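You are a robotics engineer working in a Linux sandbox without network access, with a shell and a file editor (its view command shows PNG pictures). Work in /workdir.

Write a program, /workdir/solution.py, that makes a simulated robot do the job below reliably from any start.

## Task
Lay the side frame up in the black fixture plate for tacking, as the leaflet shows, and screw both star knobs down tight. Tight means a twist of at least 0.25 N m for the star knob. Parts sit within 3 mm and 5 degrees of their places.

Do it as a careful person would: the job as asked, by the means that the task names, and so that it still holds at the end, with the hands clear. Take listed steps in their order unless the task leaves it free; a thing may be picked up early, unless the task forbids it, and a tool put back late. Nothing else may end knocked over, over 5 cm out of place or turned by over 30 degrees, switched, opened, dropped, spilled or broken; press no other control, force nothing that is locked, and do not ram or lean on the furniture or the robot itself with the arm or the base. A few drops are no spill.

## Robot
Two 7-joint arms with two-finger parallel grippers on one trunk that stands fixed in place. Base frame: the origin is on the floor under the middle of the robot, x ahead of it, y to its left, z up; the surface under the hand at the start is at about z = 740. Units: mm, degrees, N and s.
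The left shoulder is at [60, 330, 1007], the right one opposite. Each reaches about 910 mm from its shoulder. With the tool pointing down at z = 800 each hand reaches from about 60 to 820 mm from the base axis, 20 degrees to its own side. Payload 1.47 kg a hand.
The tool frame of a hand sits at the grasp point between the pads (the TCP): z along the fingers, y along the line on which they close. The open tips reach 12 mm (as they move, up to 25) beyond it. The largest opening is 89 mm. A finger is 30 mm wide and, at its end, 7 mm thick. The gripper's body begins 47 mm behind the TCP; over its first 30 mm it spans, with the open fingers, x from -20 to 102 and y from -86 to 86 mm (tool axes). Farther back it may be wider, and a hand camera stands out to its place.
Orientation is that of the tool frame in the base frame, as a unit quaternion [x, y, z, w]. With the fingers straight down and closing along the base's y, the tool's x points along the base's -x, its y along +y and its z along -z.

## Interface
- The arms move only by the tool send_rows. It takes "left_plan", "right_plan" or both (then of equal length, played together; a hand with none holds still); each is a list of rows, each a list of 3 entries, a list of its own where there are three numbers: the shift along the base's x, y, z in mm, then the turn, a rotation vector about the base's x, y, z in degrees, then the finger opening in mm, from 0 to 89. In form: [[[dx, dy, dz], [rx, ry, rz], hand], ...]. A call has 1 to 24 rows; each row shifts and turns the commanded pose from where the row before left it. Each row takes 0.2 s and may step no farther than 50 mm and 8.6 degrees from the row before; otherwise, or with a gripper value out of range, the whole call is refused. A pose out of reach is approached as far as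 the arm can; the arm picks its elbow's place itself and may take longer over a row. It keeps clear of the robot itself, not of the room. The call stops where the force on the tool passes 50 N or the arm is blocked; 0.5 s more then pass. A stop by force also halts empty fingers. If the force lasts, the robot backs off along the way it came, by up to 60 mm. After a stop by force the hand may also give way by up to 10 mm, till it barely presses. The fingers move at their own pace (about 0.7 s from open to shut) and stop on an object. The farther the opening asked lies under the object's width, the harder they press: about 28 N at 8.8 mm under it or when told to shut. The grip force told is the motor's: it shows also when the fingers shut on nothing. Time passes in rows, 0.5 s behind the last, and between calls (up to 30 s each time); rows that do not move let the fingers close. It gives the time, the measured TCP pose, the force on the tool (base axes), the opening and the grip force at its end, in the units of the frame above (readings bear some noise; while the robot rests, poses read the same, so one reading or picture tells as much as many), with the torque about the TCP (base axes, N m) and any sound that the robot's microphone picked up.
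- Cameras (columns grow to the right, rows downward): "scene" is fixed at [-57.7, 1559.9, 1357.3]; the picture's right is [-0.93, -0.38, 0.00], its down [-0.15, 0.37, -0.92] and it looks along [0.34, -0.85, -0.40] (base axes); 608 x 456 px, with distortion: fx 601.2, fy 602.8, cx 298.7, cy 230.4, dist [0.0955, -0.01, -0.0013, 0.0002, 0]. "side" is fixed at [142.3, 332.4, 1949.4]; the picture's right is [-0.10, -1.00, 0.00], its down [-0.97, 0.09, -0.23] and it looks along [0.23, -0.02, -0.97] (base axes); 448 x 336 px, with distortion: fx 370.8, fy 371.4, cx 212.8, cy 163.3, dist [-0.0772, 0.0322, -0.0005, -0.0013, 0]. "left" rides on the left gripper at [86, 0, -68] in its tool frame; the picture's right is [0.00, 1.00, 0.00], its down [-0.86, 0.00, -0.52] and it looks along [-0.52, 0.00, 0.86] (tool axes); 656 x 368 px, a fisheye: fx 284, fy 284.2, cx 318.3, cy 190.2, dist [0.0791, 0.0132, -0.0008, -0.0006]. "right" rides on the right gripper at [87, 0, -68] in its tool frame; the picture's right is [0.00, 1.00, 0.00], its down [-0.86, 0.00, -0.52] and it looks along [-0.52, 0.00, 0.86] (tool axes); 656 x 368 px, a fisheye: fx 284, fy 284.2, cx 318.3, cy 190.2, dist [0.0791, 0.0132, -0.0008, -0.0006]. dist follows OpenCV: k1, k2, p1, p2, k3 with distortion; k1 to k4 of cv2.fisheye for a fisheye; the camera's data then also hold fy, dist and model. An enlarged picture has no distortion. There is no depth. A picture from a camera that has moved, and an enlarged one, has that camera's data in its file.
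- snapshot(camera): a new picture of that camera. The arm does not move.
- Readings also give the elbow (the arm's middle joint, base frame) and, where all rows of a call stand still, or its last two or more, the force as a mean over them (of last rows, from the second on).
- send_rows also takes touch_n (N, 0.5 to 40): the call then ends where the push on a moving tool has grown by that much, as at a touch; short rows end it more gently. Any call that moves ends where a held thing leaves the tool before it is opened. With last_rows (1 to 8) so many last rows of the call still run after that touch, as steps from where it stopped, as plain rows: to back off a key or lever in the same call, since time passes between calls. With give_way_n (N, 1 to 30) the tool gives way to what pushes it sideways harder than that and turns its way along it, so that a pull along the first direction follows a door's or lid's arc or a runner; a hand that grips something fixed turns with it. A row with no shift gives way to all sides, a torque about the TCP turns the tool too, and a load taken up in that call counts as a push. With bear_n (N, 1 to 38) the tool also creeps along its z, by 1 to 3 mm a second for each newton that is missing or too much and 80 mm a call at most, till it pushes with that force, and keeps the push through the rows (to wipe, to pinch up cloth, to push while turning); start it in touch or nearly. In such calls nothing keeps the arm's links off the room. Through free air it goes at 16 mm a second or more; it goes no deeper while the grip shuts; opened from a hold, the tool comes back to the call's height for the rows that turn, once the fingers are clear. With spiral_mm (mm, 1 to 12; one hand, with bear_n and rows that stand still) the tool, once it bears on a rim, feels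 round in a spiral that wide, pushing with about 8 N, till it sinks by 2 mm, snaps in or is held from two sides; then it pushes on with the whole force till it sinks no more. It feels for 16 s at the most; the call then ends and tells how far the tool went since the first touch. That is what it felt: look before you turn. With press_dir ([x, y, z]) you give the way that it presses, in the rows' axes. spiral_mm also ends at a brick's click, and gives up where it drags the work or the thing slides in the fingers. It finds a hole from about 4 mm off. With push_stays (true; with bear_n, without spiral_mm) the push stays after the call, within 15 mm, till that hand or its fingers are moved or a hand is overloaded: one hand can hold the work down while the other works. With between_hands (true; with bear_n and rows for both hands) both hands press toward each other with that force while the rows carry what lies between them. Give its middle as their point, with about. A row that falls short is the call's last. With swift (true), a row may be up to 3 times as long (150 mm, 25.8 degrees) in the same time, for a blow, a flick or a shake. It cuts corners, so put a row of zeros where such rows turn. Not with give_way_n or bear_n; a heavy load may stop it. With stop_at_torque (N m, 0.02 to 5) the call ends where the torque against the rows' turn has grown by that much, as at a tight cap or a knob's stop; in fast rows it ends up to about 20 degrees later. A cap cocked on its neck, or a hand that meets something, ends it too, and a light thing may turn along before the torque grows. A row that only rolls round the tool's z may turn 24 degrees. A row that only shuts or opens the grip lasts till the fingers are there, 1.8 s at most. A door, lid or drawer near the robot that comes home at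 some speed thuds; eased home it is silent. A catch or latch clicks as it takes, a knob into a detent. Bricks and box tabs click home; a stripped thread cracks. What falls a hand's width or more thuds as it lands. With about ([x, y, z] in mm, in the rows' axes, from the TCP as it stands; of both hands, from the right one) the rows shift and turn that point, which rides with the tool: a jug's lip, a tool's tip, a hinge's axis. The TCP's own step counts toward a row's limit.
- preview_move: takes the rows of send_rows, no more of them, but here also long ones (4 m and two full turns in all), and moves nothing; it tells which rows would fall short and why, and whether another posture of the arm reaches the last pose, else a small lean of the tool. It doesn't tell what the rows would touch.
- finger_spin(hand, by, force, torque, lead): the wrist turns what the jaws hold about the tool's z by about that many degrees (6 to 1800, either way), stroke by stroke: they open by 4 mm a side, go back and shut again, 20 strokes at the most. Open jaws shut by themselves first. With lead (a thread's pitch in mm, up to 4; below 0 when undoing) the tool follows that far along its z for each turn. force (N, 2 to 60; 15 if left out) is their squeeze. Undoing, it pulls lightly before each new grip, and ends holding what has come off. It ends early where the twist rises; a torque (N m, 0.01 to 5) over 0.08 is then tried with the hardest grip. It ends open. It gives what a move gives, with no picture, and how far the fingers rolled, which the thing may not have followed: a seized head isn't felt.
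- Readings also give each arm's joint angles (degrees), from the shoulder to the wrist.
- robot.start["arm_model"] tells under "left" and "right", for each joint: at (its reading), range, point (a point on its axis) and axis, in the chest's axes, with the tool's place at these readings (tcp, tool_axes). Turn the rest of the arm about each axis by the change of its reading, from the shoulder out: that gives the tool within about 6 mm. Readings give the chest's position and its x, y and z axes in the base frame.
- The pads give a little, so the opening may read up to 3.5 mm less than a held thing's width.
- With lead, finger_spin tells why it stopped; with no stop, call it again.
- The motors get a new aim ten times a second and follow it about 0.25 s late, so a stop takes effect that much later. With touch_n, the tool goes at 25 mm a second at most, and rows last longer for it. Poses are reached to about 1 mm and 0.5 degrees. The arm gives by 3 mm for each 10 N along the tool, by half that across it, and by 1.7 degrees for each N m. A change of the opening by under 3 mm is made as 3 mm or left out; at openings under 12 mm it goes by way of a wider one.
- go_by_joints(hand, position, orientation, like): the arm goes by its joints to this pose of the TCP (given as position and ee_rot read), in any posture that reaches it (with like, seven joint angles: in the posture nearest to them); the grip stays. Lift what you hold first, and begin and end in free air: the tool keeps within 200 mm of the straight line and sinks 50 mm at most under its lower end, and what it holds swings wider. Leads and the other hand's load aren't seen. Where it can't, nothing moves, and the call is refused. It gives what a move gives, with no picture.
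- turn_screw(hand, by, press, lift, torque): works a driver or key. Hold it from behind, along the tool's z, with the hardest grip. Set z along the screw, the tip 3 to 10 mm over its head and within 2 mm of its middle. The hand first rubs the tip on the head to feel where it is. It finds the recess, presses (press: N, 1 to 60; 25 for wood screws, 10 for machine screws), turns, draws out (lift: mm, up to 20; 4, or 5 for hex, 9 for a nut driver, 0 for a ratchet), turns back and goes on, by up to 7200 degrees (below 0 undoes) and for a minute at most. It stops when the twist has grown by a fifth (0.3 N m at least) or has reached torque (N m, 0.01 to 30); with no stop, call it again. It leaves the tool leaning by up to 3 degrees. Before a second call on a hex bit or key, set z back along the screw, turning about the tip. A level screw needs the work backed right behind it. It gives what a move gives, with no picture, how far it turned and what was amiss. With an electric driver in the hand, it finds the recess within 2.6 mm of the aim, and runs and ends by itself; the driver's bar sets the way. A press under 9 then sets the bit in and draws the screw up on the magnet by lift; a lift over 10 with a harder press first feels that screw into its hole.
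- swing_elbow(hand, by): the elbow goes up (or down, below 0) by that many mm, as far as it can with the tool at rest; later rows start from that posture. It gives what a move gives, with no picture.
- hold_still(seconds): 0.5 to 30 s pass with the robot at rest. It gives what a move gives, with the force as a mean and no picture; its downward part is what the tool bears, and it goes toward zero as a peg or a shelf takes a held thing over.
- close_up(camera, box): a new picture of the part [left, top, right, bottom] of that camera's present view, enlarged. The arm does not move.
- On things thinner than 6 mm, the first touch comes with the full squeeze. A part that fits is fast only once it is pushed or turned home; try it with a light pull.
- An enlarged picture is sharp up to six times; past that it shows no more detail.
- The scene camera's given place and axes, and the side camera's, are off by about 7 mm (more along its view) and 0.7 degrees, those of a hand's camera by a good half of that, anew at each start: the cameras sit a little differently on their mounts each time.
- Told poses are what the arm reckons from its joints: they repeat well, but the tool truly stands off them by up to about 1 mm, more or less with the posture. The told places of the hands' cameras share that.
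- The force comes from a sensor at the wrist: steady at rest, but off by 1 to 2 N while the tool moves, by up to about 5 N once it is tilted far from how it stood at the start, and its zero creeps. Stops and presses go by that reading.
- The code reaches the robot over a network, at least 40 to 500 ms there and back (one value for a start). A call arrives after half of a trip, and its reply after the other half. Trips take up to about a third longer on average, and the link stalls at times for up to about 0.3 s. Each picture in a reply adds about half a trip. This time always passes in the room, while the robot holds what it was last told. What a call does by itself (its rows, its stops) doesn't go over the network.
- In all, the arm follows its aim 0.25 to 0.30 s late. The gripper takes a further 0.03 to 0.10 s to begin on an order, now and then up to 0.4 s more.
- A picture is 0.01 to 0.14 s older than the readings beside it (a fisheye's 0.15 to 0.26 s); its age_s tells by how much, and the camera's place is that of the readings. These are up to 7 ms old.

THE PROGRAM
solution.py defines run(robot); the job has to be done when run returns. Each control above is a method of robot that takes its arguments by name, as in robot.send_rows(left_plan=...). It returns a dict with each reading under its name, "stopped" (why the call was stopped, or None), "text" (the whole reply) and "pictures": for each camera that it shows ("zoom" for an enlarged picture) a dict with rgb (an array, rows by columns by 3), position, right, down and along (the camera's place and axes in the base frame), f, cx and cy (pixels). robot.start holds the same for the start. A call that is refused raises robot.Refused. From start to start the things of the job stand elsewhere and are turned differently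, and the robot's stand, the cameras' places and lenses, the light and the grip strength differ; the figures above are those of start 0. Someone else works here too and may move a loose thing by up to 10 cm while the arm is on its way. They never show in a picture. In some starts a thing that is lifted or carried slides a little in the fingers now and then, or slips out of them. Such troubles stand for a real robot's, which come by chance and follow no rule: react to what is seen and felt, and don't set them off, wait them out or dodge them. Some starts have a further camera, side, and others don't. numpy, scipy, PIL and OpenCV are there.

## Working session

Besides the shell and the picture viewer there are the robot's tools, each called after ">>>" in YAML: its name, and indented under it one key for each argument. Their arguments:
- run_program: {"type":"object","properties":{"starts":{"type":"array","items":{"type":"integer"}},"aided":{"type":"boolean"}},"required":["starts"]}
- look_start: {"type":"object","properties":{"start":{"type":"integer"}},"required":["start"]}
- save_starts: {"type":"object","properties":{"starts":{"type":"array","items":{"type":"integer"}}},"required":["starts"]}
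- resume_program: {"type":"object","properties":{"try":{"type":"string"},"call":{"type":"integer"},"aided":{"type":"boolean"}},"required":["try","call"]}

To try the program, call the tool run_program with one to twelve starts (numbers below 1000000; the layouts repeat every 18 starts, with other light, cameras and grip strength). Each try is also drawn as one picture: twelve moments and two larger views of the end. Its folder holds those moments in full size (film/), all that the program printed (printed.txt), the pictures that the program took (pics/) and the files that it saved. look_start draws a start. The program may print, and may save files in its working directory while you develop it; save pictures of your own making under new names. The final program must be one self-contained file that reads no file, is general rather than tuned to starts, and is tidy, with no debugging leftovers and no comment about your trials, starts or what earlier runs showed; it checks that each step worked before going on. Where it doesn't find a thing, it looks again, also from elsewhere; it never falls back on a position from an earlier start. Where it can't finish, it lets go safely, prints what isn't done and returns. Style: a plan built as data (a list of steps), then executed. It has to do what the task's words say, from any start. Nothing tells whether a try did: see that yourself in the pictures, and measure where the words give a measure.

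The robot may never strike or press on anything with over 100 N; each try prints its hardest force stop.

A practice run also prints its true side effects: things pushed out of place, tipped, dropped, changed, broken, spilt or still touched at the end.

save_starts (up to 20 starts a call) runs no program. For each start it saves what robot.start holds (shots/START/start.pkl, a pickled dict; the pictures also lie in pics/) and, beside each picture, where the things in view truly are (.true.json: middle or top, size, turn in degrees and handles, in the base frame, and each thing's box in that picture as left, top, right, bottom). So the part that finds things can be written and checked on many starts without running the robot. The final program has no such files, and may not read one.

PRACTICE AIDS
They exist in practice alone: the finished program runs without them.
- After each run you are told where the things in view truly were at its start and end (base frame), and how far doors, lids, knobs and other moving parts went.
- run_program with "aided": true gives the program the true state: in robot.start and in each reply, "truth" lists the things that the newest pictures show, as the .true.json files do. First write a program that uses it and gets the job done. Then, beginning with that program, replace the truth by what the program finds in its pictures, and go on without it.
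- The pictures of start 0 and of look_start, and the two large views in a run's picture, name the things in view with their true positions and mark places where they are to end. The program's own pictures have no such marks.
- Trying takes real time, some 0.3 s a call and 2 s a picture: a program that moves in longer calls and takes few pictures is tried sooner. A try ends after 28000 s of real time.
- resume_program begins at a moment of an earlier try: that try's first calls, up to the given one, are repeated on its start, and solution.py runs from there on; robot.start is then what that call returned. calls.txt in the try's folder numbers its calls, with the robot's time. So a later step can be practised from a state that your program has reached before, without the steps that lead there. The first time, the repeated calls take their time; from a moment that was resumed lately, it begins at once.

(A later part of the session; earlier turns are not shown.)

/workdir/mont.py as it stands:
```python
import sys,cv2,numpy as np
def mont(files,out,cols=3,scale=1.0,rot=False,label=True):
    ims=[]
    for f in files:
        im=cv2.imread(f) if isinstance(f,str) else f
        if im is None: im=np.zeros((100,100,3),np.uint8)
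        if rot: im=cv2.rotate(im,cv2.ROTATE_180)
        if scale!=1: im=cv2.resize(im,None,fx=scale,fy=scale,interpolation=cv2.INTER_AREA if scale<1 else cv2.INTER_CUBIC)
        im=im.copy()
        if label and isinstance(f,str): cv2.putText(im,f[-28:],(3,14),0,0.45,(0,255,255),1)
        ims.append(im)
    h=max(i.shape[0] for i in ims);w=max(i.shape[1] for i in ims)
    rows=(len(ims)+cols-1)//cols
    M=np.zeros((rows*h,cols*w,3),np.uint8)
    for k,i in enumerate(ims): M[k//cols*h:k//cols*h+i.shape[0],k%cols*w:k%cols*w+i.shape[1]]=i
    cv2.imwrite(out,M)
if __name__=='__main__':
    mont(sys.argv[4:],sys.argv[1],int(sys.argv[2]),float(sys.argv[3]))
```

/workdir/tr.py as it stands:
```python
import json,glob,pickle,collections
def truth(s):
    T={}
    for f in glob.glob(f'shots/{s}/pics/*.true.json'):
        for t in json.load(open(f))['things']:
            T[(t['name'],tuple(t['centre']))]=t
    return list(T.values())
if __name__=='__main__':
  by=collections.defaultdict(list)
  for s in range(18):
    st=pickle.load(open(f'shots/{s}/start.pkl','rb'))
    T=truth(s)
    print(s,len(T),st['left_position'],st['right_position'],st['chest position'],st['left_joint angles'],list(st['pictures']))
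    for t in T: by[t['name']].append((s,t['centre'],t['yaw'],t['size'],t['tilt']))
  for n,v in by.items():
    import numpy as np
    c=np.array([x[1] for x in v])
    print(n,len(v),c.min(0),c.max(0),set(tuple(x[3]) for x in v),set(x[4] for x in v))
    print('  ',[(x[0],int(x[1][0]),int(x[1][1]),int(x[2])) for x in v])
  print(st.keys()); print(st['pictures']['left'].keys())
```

```bash
cd /workdir && cat src/d_kin.py src/e_hand.py
```

```text
# ---------------------------------------------------------------- arms

class Chain:
    """An arm's kinematics, solved with the elbow straight up."""

    def __init__(self, start, side):
        model = start["arm_model"][side]
        chest = frame(*start["chest position"])
        self.at = np.array(model["at"])
        self.points = apply(chest, model["point"])
        self.axes = np.array(model["axis"]) / np.linalg.norm(model["axis"], axis=1)[:, None]
        self.limits = np.array(model["range"]) + [[10, -10], [5, -5], [10, -10], [33, -9],
                                                  [60, -60], [105, -50], [17, -17]]
        self.tool = frame(*apply(chest, model["tcp"]))
        self.tool[:3, :3] = Rotation.from_matrix(np.transpose(model["tool_axes"])).as_matrix()
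        self.shoulder = self.points[0]
        self.sense = 1 if side == "left" else -1

    def forward(self, joints):
        """The tool's pose and the Jacobian (mm and radians)."""
        turns = Rotation.from_rotvec(self.axes * (joints - self.at)[:, None], degrees=True).as_matrix()
        rot, shift, axes, points = np.eye(3), np.zeros(3), [], []
        for turn, axis, point in zip(turns, self.axes, self.points):
            axes.append(rot @ axis)
            points.append(rot @ point + shift)
            rot = rot @ turn
            shift = points[-1] - rot @ point
        pose = frame(*(rot @ self.tool[:3, 3] + shift))
        pose[:3, :3] = rot @ self.tool[:3, :3]
        return pose, np.c_[np.cross(axes, pose[:3, 3] - points), axes].T

    def polar(self, pose):
        """Bearing and distance from the shoulder."""
        x, y = pose[:2, 3] - self.shoulder[:2]
        return np.degrees(np.arctan2(y, x)), np.hypot(x, y)

    def around(self, bearing, distance):
        return self.shoulder[:2] + distance * frame(yaw=bearing)[:2, 0]

    def roll_for(self, pose):
        """About the last joint's angle at this pose."""
        return wrap(self.sense * (heading(pose) - self.polar(pose)[0]) - 180)

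    def spans(self, pose, slack=0.0):
        """Whether the wrist would be neither too far from the shoulder nor too near."""
        wrist = apply(pose, [0, 0, -247]) - self.shoulder
        return np.linalg.norm(wrist) < 719 + slack and np.hypot(*wrist[:2]) > 220 - slack

    def solve(self, pose):
        """Joint angles that reach the pose well within their ranges, or None."""
        if not self.spans(pose):
            return None
        joints = np.array([-self.sense * self.polar(pose)[0], 0, 0, 110, 0, 60, self.roll_for(pose)])
        free = [0, 1, 3, 4, 5, 6]
        scale = np.array([1, 1, 1, 300, 300, 300.0])
        for _ in range(25):
            now, jacobian = self.forward(joints)
            error = np.r_[pose[:3, 3] - now[:3, 3], np.radians(turn_of(pose @ inverse(now)))] * scale
            if np.linalg.norm(error) < 0.5:
                within = (joints >= self.limits[:, 0]) & (joints <= self.limits[:, 1])
                return joints if within.all() else None
            jacobian = jacobian[:, free] * scale[:, None]
            step = np.degrees(np.linalg.solve(jacobian.T @ jacobian + 50 * np.eye(6), jacobian.T @ error))
            joints[free] += step * min(1, 25 / max(np.abs(step).max(), 1e-9))
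        return None

    def arc(self, start, goal, roll, pull=0.0):
        """Poses round the shoulder from start to goal, turning the way the last joint allows."""
        (bearing0, distance0), (bearing1, distance1) = self.polar(start), self.polar(goal)
        expected = bearing1 - bearing0 + self.sense * (self.roll_for(goal) - roll)
        yaw = expected + wrap(heading(goal) - heading(start) - expected)
        rest = turn_of(inverse(frame(yaw=yaw) @ start) @ goal)
        length = np.hypot(np.radians(bearing1 - bearing0) * max(distance0, distance1),
                          abs(distance1 - distance0) + np.pi * pull)
        length = np.hypot(length, goal[2, 3] - start[2, 3])
        count = int(max(length / 48, np.hypot(yaw, np.linalg.norm(rest)) / 8.2)) + 1
        poses = []
        for t in np.linspace(0, 1, count + 1)[1:]:
            pose = frame(yaw=yaw * t) @ start @ nudge(np.r_[0, 0, 0, rest * t])
            pose[:2, 3] = self.around(bearing0 + (bearing1 - bearing0) * t,
                                      distance0 + (distance1 - distance0) * t - pull * np.sin(np.pi * t))
            pose[2, 3] = start[2, 3] + (goal[2, 3] - start[2, 3]) * t
            poses.append(pose)
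        return poses



def cloud(solids):
    """Points on the bounding boxes of the solids."""
    points = []
    for solid in solids:
        low, high = solid.min(axis=0), solid.max(axis=0)
        counts = np.clip(np.ceil((high - low) / 5), 1, 10).astype(int)
        shares = np.indices(counts + 1).reshape(3, -1).T / counts
        points.append(low + (high - low) * shares[(shares % 1 == 0).any(axis=1)])
    return np.vstack(points)


@lru_cache(maxsize=None)
def hand_cloud(*openings):
    return np.unique(np.vstack([cloud(gripper(opening)) for opening in openings]), axis=0)


class Relief:
    """The heights of the things on the bench, widened by several margins."""
    chart = Chart([-100, -900], [1200, 1200])
    margins = np.array([0, 1.5, 3, 6, 9, 21])

    def __init__(self, things):
        heights = np.full(self.chart.size, BENCH, np.float32)
        solids = [apply(thing.pose, solid) for thing in things for solid in thing.shape.solids]
        for solid in sorted(solids, key=lambda solid: solid[:, 2].max()):
            self.chart.paint(heights, solid, solid[:, 2].max())
        sizes = (2 * self.margins / self.chart.step + 1).astype(int)
        self.layers = np.dstack([cv2.dilate(heights, cv2.getStructuringElement(cv2.MORPH_ELLIPSE, (size, size)))
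                                 for size in sizes])

    def depths(self, points):
        i, j = np.clip(np.round(self.chart.cells(points)).astype(int), 0, np.subtract(self.chart.size, 1)).T
        return (self.layers[i, j] - points[:, 2:]).max(axis=0)

    def room(self, points):
        """The widest margin that the points keep to all sides; below 0 if they touch something."""
        return max(self.margins[self.depths(points) < -0.8], default=-1)

    def lift(self, points):
        """How far the points have to rise to pass everything safely."""
        return self.depths(points)[-1] + 15


class Hand:
    """One arm with its gripper and camera."""
    WIDE = 89.0

    def __init__(self, robot, side):
        self.robot, self.side = robot, side
        self.chain = Chain(robot.start, side)
        self.mount = np.zeros(6)
        self.opening = self.WIDE
        self.part = self.held = self.held_width = None
        self.note(robot.start)

    def note(self, reply):
        self.pose = frame(*reply[self.side + "_position"])
        self.pose[:3, :3] = Rotation.from_quat(reply[self.side + "_ee_rot"]).as_matrix()
        self.joints = np.array(reply[self.side + "_joint angles"])
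        self.gap = reply[self.side + "_opening"]
        self.force = np.array(reply[self.side + "_wrist_force"])
        stopped = reply.get("stopped") or ""
        if self.held_width is not None and ("left the tool" in stopped or self.gap < self.held_width - 3):
            self.lose_load()
        return stopped

    def lose_load(self):
        name, self.part, self.held, self.held_width = self.part.shape.name, None, None, None
        raise Lost(f"the {name} slipped out of the fingers", self.pose)

    def follow(self, poses, **options):
        """Moves through the poses, a row for each; tells why it stopped, if it did."""
        for first in range(0, len(poses), 24):
            chain = [self.pose] + poses[first:first + 24]
            rows = [[(b[:3, 3] - a[:3, 3]).tolist(), turn_of(b @ inverse(a)).tolist(), float(self.opening)]
                    for a, b in zip(chain, chain[1:])]
            stopped = self.note(self.robot.send_rows(**{self.side + "_plan": rows}, **options))
            if stopped:
                return stopped
        return ""

    @staticmethod
    def line(start, goal, step=44.0):
        """Evenly spaced poses from start to goal."""
        shift, turn = goal[:3, 3] - start[:3, 3], turn_of(goal @ inverse(start))
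        count = int(max(np.linalg.norm(shift) / step, np.linalg.norm(turn) / 7.5)) + 1
        return [frame(*(start[:3, 3] + t * shift)) @ nudge(np.r_[0, 0, 0, t * turn]) @ frame(*-start[:3, 3]) @ start
                for t in np.linspace(0, 1, count + 1)[1:]]

    def drive(self, poses):
        """Follows the poses through free air and comes to rest at the last."""
        stopped = self.follow(poses + poses[-1:])
        error = inverse(poses[-1]) @ self.pose
        if stopped or np.linalg.norm(error[:3, 3]) > 4 or np.linalg.norm(turn_of(error)) > 2:
            raise Trouble(f"the {self.side} hand did not get through: {stopped or 'out of reach'}")

    def move(self, goal, step=44.0):
        self.drive(self.line(self.pose, goal, step))

    def feel(self, goal, force, step=4.0):
        """Moves gently towards the goal; tells whether it touched something on the way."""
        return bool(self.follow(self.line(self.pose, goal, step), touch_n=force))

    def settle(self, goal):
        for _ in range(4):
            if apart(self.pose, goal) < 0.35:
                break
            self.follow(self.line(self.pose, goal))

    def set_fingers(self, opening):
        self.opening = opening
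        self.follow([self.pose])

    def body(self):
        """Points on the hand and on what it holds, in the tool's frame."""
        points = hand_cloud(round(self.gap))
        return points if self.held is None else np.vstack([points, apply(self.held, cloud(self.part.shape.solids))])

    def rise(self, relief):
        """Goes straight up till it is clear of everything."""
        lift = relief.lift(apply(self.pose, self.body()))
        if lift > 0:
            self.move(raised(self.pose, lift + 1), 15)

    def twist(self, angle, shift, step, **options):
        """Turns about the upright through the TCP; tells whether it was stopped."""
        start = self.pose
        shares = np.linspace(0, 1, int(np.ceil(abs(angle) / step)) + 1)[1:]
        return bool(self.follow([frame(*start[:2, 3], start[2, 3] + t * shift, t * angle) @ frame(*-start[:3, 3]) @ start
                                 for t in shares], **options))

    def travel(self, goal, relief):
        """Goes up as far as the way needs, round the shoulder, and down to the goal."""
        routes, body = [], self.body()
        for pull in (0, 60, -60, 130, 200):
            poses = [self.pose] + self.chain.arc(self.pose, goal, self.joints[6], pull)
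            lifts = [relief.lift(apply(pose, body)) for pose in poses]
            floor = max([pose[2, 3] + lift for pose, lift in zip(poses, lifts) if lift > 0], default=BENCH)
            poses = [raised(pose, max(0, floor - pose[2, 3])) for pose in poses]
            if all(self.chain.spans(pose, 4) for pose in poses):
                routes.append((floor + abs(pull) / 4, poses))
        if not routes:
            raise Trouble(f"the {self.side} hand has no free way")
        poses = min(routes, key=lambda route: route[0])[1]
        up = self.line(self.pose, poses[0], 30) + poses[:1] if poses[0][2, 3] > self.pose[2, 3] + 1 else []
        down = poses[-1:] + self.line(poses[-1], goal, 30) if poses[-1][2, 3] > goal[2, 3] + 1 else []
        self.drive(up + poses[1:] + down)

    def straighten(self, relief):
        """Brings a drifting elbow back up, where the hand has room for it."""
        joints = self.chain.solve(self.pose)
        if joints is None or abs(self.joints[2]) < 15:
            return
        sweep = [self.chain.forward(self.joints + t * (joints - self.joints))[0] for t in (0.25, 0.5, 0.75)]
        if all(relief.lift(apply(pose, self.body())) < 0 for pose in sweep):
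            orientation = Rotation.from_matrix(self.pose[:3, :3]).as_quat()
            with suppress(self.robot.Refused):
                self.note(self.robot.go_by_joints(hand=self.side, position=self.pose[:3, 3].tolist(),
                                                  orientation=orientation.tolist(), like=joints.tolist()))
            self.follow([self.pose])

    def viewpoint(self, point, distance, yaw, tilt, relief):
        """A pose from which the camera looks at the point, as near to this yaw as may be."""
        bearing, reach = self.chain.polar(frame(*point))
        for shift, turn in product((0, 50, 100, 160), sorted(range(-180, 180, 20), key=abs)):
            aim = self.chain.around(bearing, reach + shift * np.sign(500 - reach))
            pose = pointing_down(*aim, point[2], yaw + turn, tilt)
            pose = pose @ frame(pitch=-31) @ frame(z=-distance) @ frame(pitch=31) @ inverse(EYE)
            if (self.chain.spans(pose, -15) and self.chain.solve(pose) is not None
                    and relief.lift(apply(pose, hand_cloud(self.WIDE))) < 0):
                return pose
        raise Trouble(f"the {self.side} hand cannot look there")

    def look_at(self, point, distance, relief, yaw=None, tilt=31.0):
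        goal = self.viewpoint(point, distance, heading(self.pose) if yaw is None else yaw, tilt, relief)
        self.travel(goal, relief)
        self.straighten(relief)
        return self.look()

    def look(self):
        if self.held is None and self.opening != self.WIDE:
            self.set_fingers(self.WIDE)
        picture = self.robot.close_up(camera=self.side, box=[144, 0, 512, 368])["pictures"]["zoom"]
        return View(picture, self.pose, self.gap, self.mount)

    def grasp(self, part, goal, grip):
        """Shuts the fingers on the part; they centre it between them."""
        self.set_fingers(max(0, part.width - 12))
        if not part.width - 4.5 < self.gap < part.width + 3:
            raise Lost(f"the fingers did not shut on the {part.shape.name}", goal)
        x, _, z = apply(inverse(self.pose), goal[:3, 3])
        self.part, self.held, self.held_width = part, frame(x, 0, z) @ inverse(grip), self.gap

    def release(self, opening):
        self.part = self.held = self.held_width = None
        self.set_fingers(opening)

    def measure_load(self):
        """Sees how the part now sits in the fingers; it may have slid or swung between the pads."""
        view, edges = self.look(), self.part.shape.edges
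        pose = fit([view], edges, self.pose @ self.held, [2, 0.7, 9, 0.5, 7, 0.5], self.pose)
        if support([view], edges, pose)[0] > 0.35:
            self.held = inverse(self.pose) @ pose

    def holding_at(self, pose):
        """The tool's pose that brings the held part to this pose."""
        return pose @ inverse(self.held)

    def height_over(self, seat):
        return (self.pose @ self.held)[2, 3] - seat[2, 3]

    def park(self, relief):
        side = self.chain.sense
        self.travel(pointing_down(300, 640 * side, 1070, 130 * side), relief)
```

```bash
cd /workdir && cat src/f_bench.py src/g_plan.py
```

```text
# ---------------------------------------------------------------- the bench

class Bench:
    """What is known to stand where."""

    def __init__(self, hands):
        self.fixed = [Thing(COLUMN, frame(*hand.chain.shoulder[:2], BENCH)) for hand in hands]
        self.loose = []
        self.outline = None

    def relief(self, without=None):
        return Relief([thing for thing in self.fixed + self.loose if thing is not without])

    def map_outline(self, views):
        chart = Chart([100, -800], [1100, 1100], 4)
        green = ndimage.binary_opening(chart.picture(views, "green", BENCH)[0] > 0.6, iterations=3)
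        labels, _ = ndimage.label(green)
        top = np.argwhere(labels == np.argmax(np.bincount(labels[green])))
        self.outline = cv2.convexHull((chart.low + chart.step * top).astype(np.float32))

    def inside(self, point):
        """How far the point lies within the bench's edge."""
        return cv2.pointPolygonTest(self.outline, (float(point[0]), float(point[1])), True)

    def forget(self, thing):
        self.loose = [other for other in self.loose if other is not thing]

    def strike_off(self, view):
        """Forgets the loose things that ought to be in plain view, but are not there."""
        for thing in self.loose:
            edges, ray = thing.shape.edges, view.pose[:3, 3] - thing.pose[:3, 3]
            if ray[2] > 0.8 * np.linalg.norm(ray) and support([view], edges, thing.pose)[1] > 0.55:
                if support([view], edges, fit([view], edges, thing.pose, leeway(thing.shape, 5)))[0] < 0.4:
                    self.forget(thing)

    def find(self, views, shape, count=1):
        """Up to count things of this shape that are not yet known, the surest first."""
        chart = Chart(self.outline.min(axis=0)[0] - 60, self.outline.max(axis=0)[0] + 60, 2)
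        taken = [apply(thing.pose, solid) for thing in self.fixed + self.loose for solid in thing.shape.solids]
        peaks = [pose for _, pose in candidates(views, shape, chart, BENCH, taken) if self.inside(pose[:3, 3]) > -15]
        results = sorted((examine(views, shape, pose) for pose in peaks[:count + 6]), key=lambda result: -result[0])
        self.results = results
        found = []
        for sureness, pose in results:
            used = np.zeros(chart.size, np.float32)
            for solid in taken:
                chart.paint(used, solid, 1)
            inner = apply(pose, 0.85 * shape.edges[:, 0])
            if sureness > 0.55 and len(found) < count and sample(used, chart.cells(inner)[None, :, ::-1]).mean() < 0.15:
                found.append(Thing(shape, pose))
                taken += [apply(pose, solid) for solid in shape.solids]
        return found


# ---------------------------------------------------------------- the plan

@dataclass(eq=False)
class Part:
    """How a kind of part is handled."""
    shape: Shape
    width: float           # between the pads
    entry: float           # how far above its place it first meets the pin, stud or hole
    spots: list            # (cost, x, y, height of the fingertips, yaw of the tool) in its own frame
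    tilts: tuple
    slews: tuple = (0,)    # turns that the shutting fingers may give it

    def grips(self):
        """The tool's poses in the part's frame, each with a cost."""
        for (cost, x, y, low, yaw), tilt in product(self.spots, self.tilts):
            z = low + 15 * (np.cos(np.radians(tilt)) + abs(np.sin(np.radians(tilt))))
            back = frame(z=15 - fingertip(self.width))
            yield cost + abs(tilt) / 3 + 3 * (tilt < 0), pointing_down(x, y, z, yaw, tilt) @ back


def along(low, *offsets):
    """Spots along a part's x axis; a positive offset leaves its middle on the camera's side."""
    return [(cost, offset, 0, low, 0) for cost, offset in ((0, 0), *offsets)]


PINS = Part(PIN, 10, 18, [(0, 0, 0, 38, 0), (3, 0, 0, 47, 0)], (0, 15, -15, 27, 38))
RAILS = Part(RAIL, 40, 58, along(18, (8, 15), (8, -15)), (0, 12, -12, 24))
TUBES = Part(TUBE, 40, 40, along(20, (1, -22), (2, 22), (6, -36)), (0, 12, -12, 24))
GUSSETS = Part(GUSSET, 4, 18, [(abs(y) / 5, 31.9, y, 5.5, yaw) for y in (0, 15, -15) for yaw in (90, -90)],
               (0, 10, -10, 20, -20))
BARS = Part(BAR, 22, 36, along(2.5, (8, 18), (18, 35), (35, 55)), (0, 10, -10, 20, 30, 40))
COLLARS = Part(COLLAR, 25, 22, along(2.5, (4, 7), (4, -7), (12, 10), (12, -10)), (0, 10, -10, 19, -19))
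KNOBS = Part(KNOB, 38.3, 0, along(8, (4, 6), (4, -6)), (0, 10, -10, 20, -20), (0, 12, -12, 22, -22))


@dataclass(eq=False)
class Step:
    """A part goes to its place in the plate's frame; a knob is then screwed down by travel."""
    part: Part
    place: np.ndarray
    travel: float = 0.0

    def __str__(self):
        return f"{self.part.shape.name} at ({self.place[0, 3]:.0f}, {self.place[1, 3]:.0f}) on the plate"


PLAN = ([Step(PINS, frame(80 * x, 140 * y, 7)) for x, y in CORNERS]
        + [Step(RAILS, frame(x, 0, 33, 90)) for x in (80, -80)]
        + [Step(TUBES, frame(0, y, 33)) for y in SEATS]
        + [Step(GUSSETS, frame(80 * x, 140 * y, 73, np.degrees(np.arctan2(-y, -x)))) for x, y in CORNERS]
        + [Step(BARS, frame(0, y, 73)) for y in STUDS]
        + [Step(COLLARS, frame(0, y, 87)) for y in STUDS]
        + [Step(KNOBS, frame(0, y, 109), travel=10) for y in STUDS])
# Large parts come first, so that their ends and corners are not taken for small ones.
STOCK = {part: sum(step.part is part for step in PLAN) for part in (RAILS, TUBES, GUSSETS, BARS, COLLARS, KNOBS, PINS)}

CARRY = BENCH + 130
CROWDING = {-1: np.inf, 0: 30, 1.5: 12, 3: 5, 6: 1.5, 9: 0, 21: 0}


@dataclass
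class Move:
    """One way to take a thing and bring it to a seat."""
    cost: float
    hand: Hand
    thing: Thing
    reach: np.ndarray    # the tool's pose in the thing's frame, as it lies
    grip: np.ndarray     # the same, once it is held
    opening: float
    seat: np.ndarray
    release: float


def finger_room(part, tool, relief):
    """The cost of opening and shutting the fingers at this pose, and the opening to use."""
    return min((extra + CROWDING[relief.room(apply(tool, hand_cloud(part.width, part.width + play)))],
                part.width + play) for extra, play in ((0, 11), (4, 6)))


def alike(shape, pose):
    """All the poses in which the thing would look the same."""
    return [pose @ frame(yaw=yaw) for yaw in np.arange(0, 360, shape.period or 15)]


def best_move(hand, part, thing, seats, relief, to_screw=False):
    """The cheapest way for this hand to bring the thing to one of the seats, or None."""
    chain, picks, best = hand.chain, [], None

    def spans(pose, grip, rise=0):
        return chain.spans(pose @ grip) and chain.spans(raised(pose, max(rise, CARRY - pose[2, 3])) @ grip)

    for (cost, grip), turn, slew in product(part.grips(), alike(part.shape, np.eye(4)), part.slews):
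        reach = turn @ frame(yaw=slew) @ grip
        if spans(thing.pose, reach) and not (to_screw and lean(grip) + apart(grip, np.eye(4)) > 1):
            tool = thing.pose @ reach
            crowding, opening = finger_room(part, tool, relief)
            picks.append((cost + crowding + abs(slew) / 3 + abs(chain.roll_for(tool)) / 100, reach, grip, opening))
    for cost, reach, grip, opening in sorted(picks, key=lambda pick: pick[0]):
        if cost >= (best.cost if best else np.inf):
            break
        if chain.solve(thing.pose @ reach) is None:
            continue
        roll = chain.roll_for(thing.pose @ reach)
        for seat in seats:
            turn = chain.roll_for(seat @ grip)
            total = cost + (abs(turn - 130 * chain.sense) / 10 if to_screw else abs(turn - roll) / 150)
            if total < (best.cost if best else np.inf) and spans(seat, grip, part.entry + 25):
                crowding, release = finger_room(part, seat @ grip, relief)
                if total + crowding < (best.cost if best else np.inf) and chain.solve(seat @ grip) is not None:
                    best = Move(total + crowding, hand, thing, reach, grip, opening, seat, release)
    return best
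```

```bash
cd /workdir && cat src/h_job.py src/z_debug.py dev.py
```

```text
# ---------------------------------------------------------------- the job

# Where the cameras look, in the plate's frame: x, y, yaw from the arm's bearing, tilt.
CALIBRATION = {"left": [(60, 130, 310, 0), (-60, 130, 220, 10), (0, 0, 180, 31), (-60, -130, 140, 10), (60, -130, 50, 0)],
               "right": [(50, -140, 310, 0), (-60, 0, 200, 25), (-60, -140, 140, 10), (0, -60, 50, 0)]}
SURVEY = [(-170, 150), (-120, 480), (140, 430)]
SECOND_SURVEY = [(120, 100), (-200, 0), (-200, 320), (0, 300), (-150, 620), (100, 620), (280, 330)]


class Job:
    def __init__(self, robot):
        self.left, self.right = self.hands = [Hand(robot, "left"), Hand(robot, "right")]
        self.bench = Bench(self.hands)
        self.plates = {}
        self.working = self.right
        self.done = []

    def use(self, hand):
        """Only one hand at a time is over the middle of the bench."""
        if self.working is not hand:
            self.working.park(self.bench.relief())
            self.working = hand
        return hand

    def look_down(self, hand, point, distance, twist=180, tilt=31):
        yaw = hand.chain.polar(frame(*point))[0] + twist
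        return self.use(hand).look_at(point, distance, self.bench.relief(), yaw, tilt)

    # ---- finding things

    def find_plate(self):
        for x, y in ((500, 230), (550, 50), (500, 430), (400, 150)):
            views = [self.look_down(self.left, [x, y, BENCH], 460, 270)]
            peaks = candidates(views, PLATE, Chart([x - 300, y - 350], [x + 300, y + 350], 3), BENCH, [])
            poses = [fit(views, PLATE.edges, pose, [14, 14, 0, 0, 0, 3]) for _, pose in peaks[:5]]
            best = max(poses, key=lambda pose: support(views, PLATE.edges, pose)[0], default=None)
            if best is not None and likeness(views[0], PLATE, best) > 0.55:
                return best, views
        raise Trouble("the fixture plate was not found")

    def find_leaflet(self, views, plate):
        chart = Chart(plate[:2, 3] + [115, -550], plate[:2, 3] + [400, 550], 3)
        poses = [fit(views, LEAFLET.edges, pose, [10, 25, 0, 0, 0, 3])
                 for _, pose in candidates(views, LEAFLET, chart, BENCH, [])[:4]]
        return max(poses, key=lambda pose: support(views, LEAFLET.edges, pose)[0], default=None)

    def survey(self):
        """Finds the plate, calibrates both hand cameras on it and lists all that stands on the bench."""
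        pose, first = self.find_plate()
        plate, leaflet, seen = Thing(PLATE, pose), Thing(LEAFLET, frame(170) @ pose), []
        self.bench.fixed += [plate, leaflet]
        for hand, views in ((self.left, first), (self.right, [])):
            views += [self.look_down(hand, apply(plate.pose, [x, y, 25]), 250, twist, tilt)
                      for x, y, twist, tilt in CALIBRATION[hand.side]]
            self.plates[hand], hand.mount = calibrate(views, plate.pose)
            if support(views, PLATE.edges, self.plates[hand])[0] < 0.5:
                raise Trouble(f"the {hand.side} camera's pictures of the plate do not agree")
            plate.pose = self.plates[self.left]
            seen += views + [self.look_down(hand, apply(plate.pose, [x, y * hand.chain.sense, 0]), 450)
                             for x, y in SURVEY]
        self.bench.map_outline(seen)
        pose = self.find_leaflet(seen, plate.pose)
        if pose is not None:
            leaflet.pose = pose
        self.bench.fixed += self.bench.find(seen, RACK)
        self.take_stock(seen)
        self.search(views=seen)

    def missing(self, part):
        placed = sum(step.part is part for step in self.done)
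        return STOCK[part] - placed - len(self.loose(part))

    def loose(self, part):
        return [thing for thing in self.bench.loose if thing.shape is part.shape]

    def take_stock(self, views):
        for part in STOCK:
            if self.missing(part):
                self.bench.loose += self.bench.find(views, part.shape, self.missing(part))

    def search(self, near=None, views=()):
        """Looks for the missing parts: round a point, if there is one, and then all over the bench."""
        views, plate = list(views), self.plates[self.left]
        stops = [] if near is None else [(self.working, [near[0] + x, near[1] + y, BENCH], 330)
                                         for x, y in ((0, 0), (-70, 70), (50, -90))]
        stops += [(hand, apply(plate, [x, y * hand.chain.sense, 0]), 400)
                  for hand in sorted(self.hands, key=lambda hand: hand is not self.working)
                  for x, y in SECOND_SURVEY + SURVEY]
        for hand, point, distance in stops:
            if not any(self.missing(part) for part in STOCK):
                return
            with suppress(Trouble):
                views.append(self.look_down(hand, point, distance))
                self.bench.strike_off(views[-1])
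                self.take_stock(views)

    # ---- choosing what to do

    def direct_move(self, step, things):
        moves = []
        for thing in things:
            relief = self.bench.relief(without=thing)
            for hand in self.hands:
                seats = alike(step.part.shape, self.plates[hand] @ step.place)
                move = best_move(hand, step.part, thing, seats, relief, step.travel > 0)
                if move:
                    move.cost += 8 * (hand is self.right)
                    moves.append(move)
        return min(moves, key=lambda move: move.cost, default=None)

    def free_seats(self, part, thing, relief):
        """Free places on the bench that the left hand reaches with ease, the nearest first."""
        points = cloud(part.shape.solids) + [0, 0, 16]
        spots = [frame(x, y, BENCH) for x, y in product(range(200, 760, 20), range(-350, 950, 20))]
        spots = [spot for spot in spots if 290 < self.left.chain.polar(spot)[1] < 660 and apart(spot, thing.pose) > 30]
        seats = (spot @ frame(yaw=yaw) for spot in sorted(spots, key=lambda spot: apart(spot, thing.pose))
                 for yaw in range(0, 360, 30))
        return list(islice((seat for seat in seats if relief.lift(apply(seat, points)) < 0 and all(
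            self.bench.inside(corner) > 30 for corner in apply(seat, part.shape.solids[0]))), 240))

    def ferry_move(self, part, things):
        moves = []
        for thing in things:
            relief = self.bench.relief(without=thing)
            seats = self.free_seats(part, thing, relief)
            moves += [best_move(hand, part, thing, seats, relief) for hand in self.hands]
        return min(filter(None, moves), key=lambda move: move.cost, default=None)

    def choose(self, step, things):
        """The move to make, and whether it ends at the step's place."""
        direct = self.direct_move(step, things)
        if direct is None or direct.cost > 25:
            ferry = self.ferry_move(step.part, things)
            if ferry and (direct is None or ferry.cost + 15 < direct.cost):
                return ferry, False
        if direct is None:
            raise Trouble(f"no {step.part.shape.name} can be taken")
        return direct, True

    # ---- handling

    def inspect(self, move):
        """Looks at the thing from above before reaching for it."""
        thing, shape = move.thing, move.thing.shape
        view = self.use(move.hand).look_at(apply(thing.pose, [0, 0, shape.level]), 200 + 0.55 * shape.radius,
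                                           self.bench.relief(), heading(thing.pose @ move.reach))
        self.bench.strike_off(view)
        self.refit(view, thing, 5)
        self.search(thing.pose[:3, 3], [view])

    def refit(self, view, thing, shift):
        pose = fit([view], thing.shape.edges, thing.pose, leeway(thing.shape, shift))
        if thing not in self.bench.loose or support([view], thing.shape.edges, pose)[0] < 0.45:
            self.bench.forget(thing)
            raise Lost(f"the {thing.shape.name} is no longer where it was", thing.pose)
        thing.pose = pose

    def pick(self, part, move):
        hand, thing, relief = self.use(move.hand), move.thing, self.bench.relief()
        rise = max(55, relief.lift(apply(thing.pose @ move.reach, hand_cloud(Hand.WIDE, move.opening))))
        hand.travel(raised(thing.pose @ move.reach, rise), relief)
        self.refit(hand.look(), thing, 3)
        goal = thing.pose @ move.reach
        hand.move(raised(goal, rise))
        hand.set_fingers(move.opening)
        hand.feel(goal, 8)
        if hand.pose[2, 3] > goal[2, 3] + 3:
            raise Trouble(f"the fingers met something on their way to the {part.shape.name}")
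        hand.settle(goal)
        hand.grasp(part, goal, move.grip)
        self.bench.forget(thing)

    def put(self, part, move, entry):
        """Brings the held part over its seat, feels it home and lets go."""
        hand, seat = move.hand, move.seat
        hand.travel(hand.holding_at(raised(seat, entry + 22)), self.bench.relief())
        for attempt in range(4):
            hand.measure_load()
            over = hand.holding_at(raised(seat, entry + 4))
            hand.move(over)
            hand.settle(over)
            if self.lower(hand, seat, feel_round=entry > 0):
                break
            hand.move(raised(hand.pose, entry + 12 - hand.height_over(seat)), 10)
        else:
            raise Trouble(f"the {part.shape.name} did not go home")

    @staticmethod
    def lower(hand, seat, feel_round):
        """Lowers the held part till it bears; tells whether it is then down on its seat."""
        for last in (False, True):
            touched = hand.feel(raised(hand.pose, -hand.height_over(seat) - 4), 6, 2)
            if hand.height_over(seat) > 1.5 or not touched:
                hand.measure_load()
            if hand.height_over(seat) < 2:
                return True
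            if last or not feel_round:
                return False
            hand.follow([hand.pose] * 4, bear_n=10, spiral_mm=4, press_dir=[0, 0, -1])

    def screw_down(self, hand, travel):
        """Turns the held knob clockwise, stroke by stroke, till it is tight."""
        top, turned, shut = hand.pose, 0.0, hand.opening
        hand.held_width = None
        while turned < 360 * travel / PITCH + 1100:
            start, room = hand.pose, 160 + hand.chain.sense * hand.joints[6]
            sweep = 60 * (room // 60)
            sink = np.clip(PITCH * (turned + sweep) / 360, 0, travel) - (top[2, 3] - start[2, 3])
            tight = hand.twist(-sweep, -np.clip(sink, 0, 2), 20 if turned < 1850 else 10, stop_at_torque=0.4)
            turned += (heading(start) - heading(hand.pose) + 20) % 360 - 20
            if tight and hand.twist(-min(24, room - sweep + 12), 0, 2, stop_at_torque=0.3):
                return turned
            hand.set_fingers(KNOBS.width + 14)
            hand.twist(60 * ((160 - hand.chain.sense * hand.joints[6]) // 60), 0, 22)
            hand.settle(frame(*top[:2, 3], hand.pose[2, 3], heading(hand.pose)) @ DOWN)
            hand.set_fingers(shut)
        raise Trouble("the star knob does not tighten")

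    def check(self, hand, step, seat):
        """Looks whether the part sits in its place."""
        shape = step.part.shape
        for turn, tilt in ((0, 20), (90, 5), (-90, 5)):
            view = hand.look_at(apply(seat, [0, 0, shape.level]), 190 + 0.55 * shape.radius, self.bench.relief(),
                                heading(hand.pose) + turn, tilt)
            pose = fit([view], shape.edges, seat, leeway(shape, 4))
            turned = abs(heading(inverse(seat) @ pose)) if shape.period > 60 else 0
            if support([view], shape.edges, pose)[0] > 0.4 and apart(pose, seat) < 2.7 and turned < 4:
                return
        raise Lost(f"the {shape.name} is not in its place", seat)

    def attempt(self, step):
        """One go at a step; tells whether it is done, or the part was only brought nearer."""
        part = step.part
        if not self.loose(part):
            self.search()
        move, _ = self.choose(step, self.loose(part))
        self.inspect(move)
        move, final = self.choose(step, [move.thing])
        self.pick(part, move)
        self.put(part, move, part.entry if final else 0)
        seat = move.seat
        if final and step.travel:
            self.screw_down(move.hand, step.travel)
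            seat = raised(seat, -step.travel)
        move.hand.release(max(move.release, part.width + 14 * bool(step.travel)))
        thing = Thing(part.shape, seat)
        (self.bench.fixed if final else self.bench.loose).append(thing)
        move.hand.rise(self.bench.relief())
        if final:
            try:
                self.check(move.hand, step, seat)
            except Lost:
                self.bench.fixed.remove(thing)
                raise
        return final

    def recover(self, trouble):
        """Frees the working hand, and finds what went missing."""
        hand = self.working
        if hand.held is not None:
            part = hand.part
            hand.rise(self.bench.relief())
            relief, thing = self.bench.relief(), Thing(part.shape, hand.pose @ hand.held)
            grip = inverse(hand.held)
            seats = [seat for seat in self.free_seats(part, thing, relief) if hand.chain.solve(seat @ grip) is not None
                     and finger_room(part, seat @ grip, relief)[0] < 2]
            self.put(part, Move(0, hand, thing, grip, grip, 0, seats[0], 0), 0)
            hand.release(part.width + 11)
            self.bench.loose.append(Thing(part.shape, seats[0]))
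        elif hand.opening < hand.gap - 3:
            hand.release(hand.gap + 12)
        hand.rise(self.bench.relief())
        self.search(trouble.where[:3, 3] if isinstance(trouble, Lost) else None)

    def carry_out(self, step):
        trouble = None
        for _ in range(8):
            try:
                if trouble:
                    self.recover(trouble)
                trouble = None
                if self.attempt(step):
                    self.done.append(step)
                    return
            except Trouble as error:
                print(f"{step}: {error}")
                trouble = error
        raise Trouble("too many tries failed")

    def stand_clear(self):
        with suppress(Trouble):
            self.recover(None) if self.working.held is not None else self.working.rise(self.bench.relief())
            self.working.park(self.bench.relief())


PITCH = 1.5


def run(robot):
    job = Job(robot)
    try:
        job.survey()
        for step in PLAN:
            job.carry_out(step)
    except Trouble as trouble:
        print(f"Stopped: {trouble}")
    job.stand_clear()
    for step in PLAN:
        if step not in job.done:
            print(f"Not done: {step}")


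# ---- development hooks (not part of the final program)
import pickle as _pk, traceback as _tb, os as _os
np.set_printoptions(precision=2, suppress=True, linewidth=200)
_log = open("trace.txt", "w", buffering=1)
_views = open("views.pkl", "wb")
_state = {"t": 0, "n": 0, "calls": 0}
def dbg(*a): print(f"[{_state['t']:.0f}|{_state['calls']}]", *a, file=_log)
def _p(p): return np.round(np.r_[p[:3, 3], heading(p), lean(p)], 1)
_note = Hand.note
def _n(h, r):
    _state["t"] = r.get("t", 0); _state["calls"] += 1
    try: return _note(h, r)
    finally: dbg("    .", h.side[0], _p(h.pose), "J", np.round(h.joints).astype(int), "F", h.force, "M", r[h.side + "_moment"][2], "gap", h.gap, (r.get("stopped") or "")[:90])
Hand.note = _n
_drive = Hand.drive
def _d(h, poses):
    try: _drive(h, poses)
    except Trouble as e:
        dbg("DRIVE", e, "goal", _p(poses[-1]), "n", len(poses), h.chain.solve(poses[-1])); raise
Hand.drive = _d
_vi = View.__init__
def _v(v, picture, tool, opening, mount):
    _vi(v, picture, tool, opening, mount); _state["calls"] += 1
    p = dict(picture); p["rgb"] = None; p["call"] = _state["calls"] - 2
    p["rgb"] = cv2.imencode(".png", picture["rgb"])[1]
    v.number = _state["n"]; _state["n"] += 1
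    _pk.dump((p, tool, opening, mount), _views); _views.flush(); dbg("VIEW", v.number)
View.__init__ = _v
def _wrap(cls, name, before=None, after=None):
    f = getattr(cls, name)
    def g(*a, **k):
        x = before(*a, **k) if before else None
        r = f(*a, **k)
        if after: after(x, r, *a, **k)
        return r
    setattr(cls, name, staticmethod(g) if isinstance(cls.__dict__[name], staticmethod) else g)
def _six(m): return np.r_[m[:3, 3], turn_of(m)]
_fits = open("fits.pkl", "wb")
_fit = fit
def fit(views, edges, pose, spread, about=None):
    r = _fit(views, edges, pose, spread, about)
    who = _tb.extract_stack(limit=3)[-2].name
    if who in ("refit", "measure_load", "check"):
        a = pose if about is None else about
        name = [k for k, v in globals().items() if isinstance(v, Shape) and v.edges is edges][0]
        dbg("FIT", who, name, "view", views[0].number, "d", _six(inverse(a) @ r @ inverse(pose) @ a), "sup", np.array(support(views, edges, r)))
        _pk.dump((who, name, views[0].number, pose, r, spread, about), _fits); _fits.flush()
    return r
_wrap(Job, "attempt", lambda j, s: dbg("STEP", s))
_wrap(Job, "recover", lambda j, t: dbg("RECOVER", t))
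_wrap(Job, "choose", None, lambda x, r, j, s, t: dbg("CHOOSE", r[0].hand.side, "direct" if r[1] else "FERRY", round(r[0].cost, 1), "pick", _p(r[0].thing.pose @ r[0].reach), r[0].opening, "put", _p(r[0].seat @ r[0].grip), r[0].release))
_wrap(Job, "lower", None, lambda x, r, h, seat, feel_round: dbg("LOWER", h.part.shape.name, r, "off", _six(inverse(seat) @ h.pose @ h.held), "F", h.force))
_wrap(Job, "screw_down", None, lambda x, r, *a: dbg("SCREW", r))
_wrap(Job, "survey", None, lambda x, r, j: dbg("SURVEY", [_p(p) for p in j.plates.values()], [h.mount for h in j.hands], {p.shape.name: j.missing(p) for p in STOCK if j.missing(p)}))
_wrap(Bench, "find", None, lambda x, r, b, v, s, *a: dbg("FIND", s.name, [tuple(np.round(_p(t.pose)[[0, 1, 3]]).tolist()) for t in r], [round(float(q[0]), 2) for q in b.results[:6]]))
_wrap(Bench, "strike_off", lambda b, v: list(b.loose), lambda x, r, b, v: [dbg("STRUCK", t.shape.name, _p(t.pose)) for t in x if t not in b.loose])
_run = run
def run(robot):
    try: _run(robot)
    except Exception:
        dbg(_tb.format_exc()); print("CRASH", _tb.format_exc()[-400:])
import pickle,glob,sys,time
for f in sorted(glob.glob('/workdir/src/[a-y]_*.py')): exec(compile(open(f).read(),f,'exec'))
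from mont import mont
from tr import truth
np.set_printoptions(precision=2,suppress=True,linewidth=160)
def dec(p):
    p=dict(p)
    if p['rgb'].ndim<3: p['rgb']=cv2.imdecode(p['rgb'],1)
    return p
def draw(v,items,scale=1,crop=None):
    im=cv2.resize(v.rgb.astype(np.uint8)[:,:,::-1],None,fx=scale,fy=scale,interpolation=cv2.INTER_CUBIC)
    for sh,pose in items:
        e=moved(pose,sh.edges if hasattr(sh,'edges') else sh); px,_,shown=v.trace(e); q,_,found=v.match(e,3)
        ok=found&(np.linalg.norm(q-px,axis=1)<1.2)
        for u,s,o in zip(px,shown,ok):
            if s: cv2.circle(im,tuple(int(round(x)) for x in ((u+.5)*scale-.5)*8),7,(255,0,255) if o else (0,255,255),-1,cv2.LINE_AA,3)
    if crop:
        c=v.project(apply(items[0][1],[0,0,getattr(items[0][0],'level',0)]))*scale
        im=cv2.getRectSubPix(im,(crop,crop),tuple(map(float,c)))
    return im
def xyy(p): return np.array([p[0,3],p[1,3],p[2,3],heading(p)])
def load(run,keep=True):
    V=[]
    with open(f'runs/{run}/views.pkl','rb') as f:
        while True:
            try: p,tool,op,mount=pickle.load(f)
            except EOFError: break
            V.append((p,tool,op,mount))
    return V
def mk(x,mount=None): return View(dec(x[0]),x[1],x[2],x[3] if mount is None else mount)
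```

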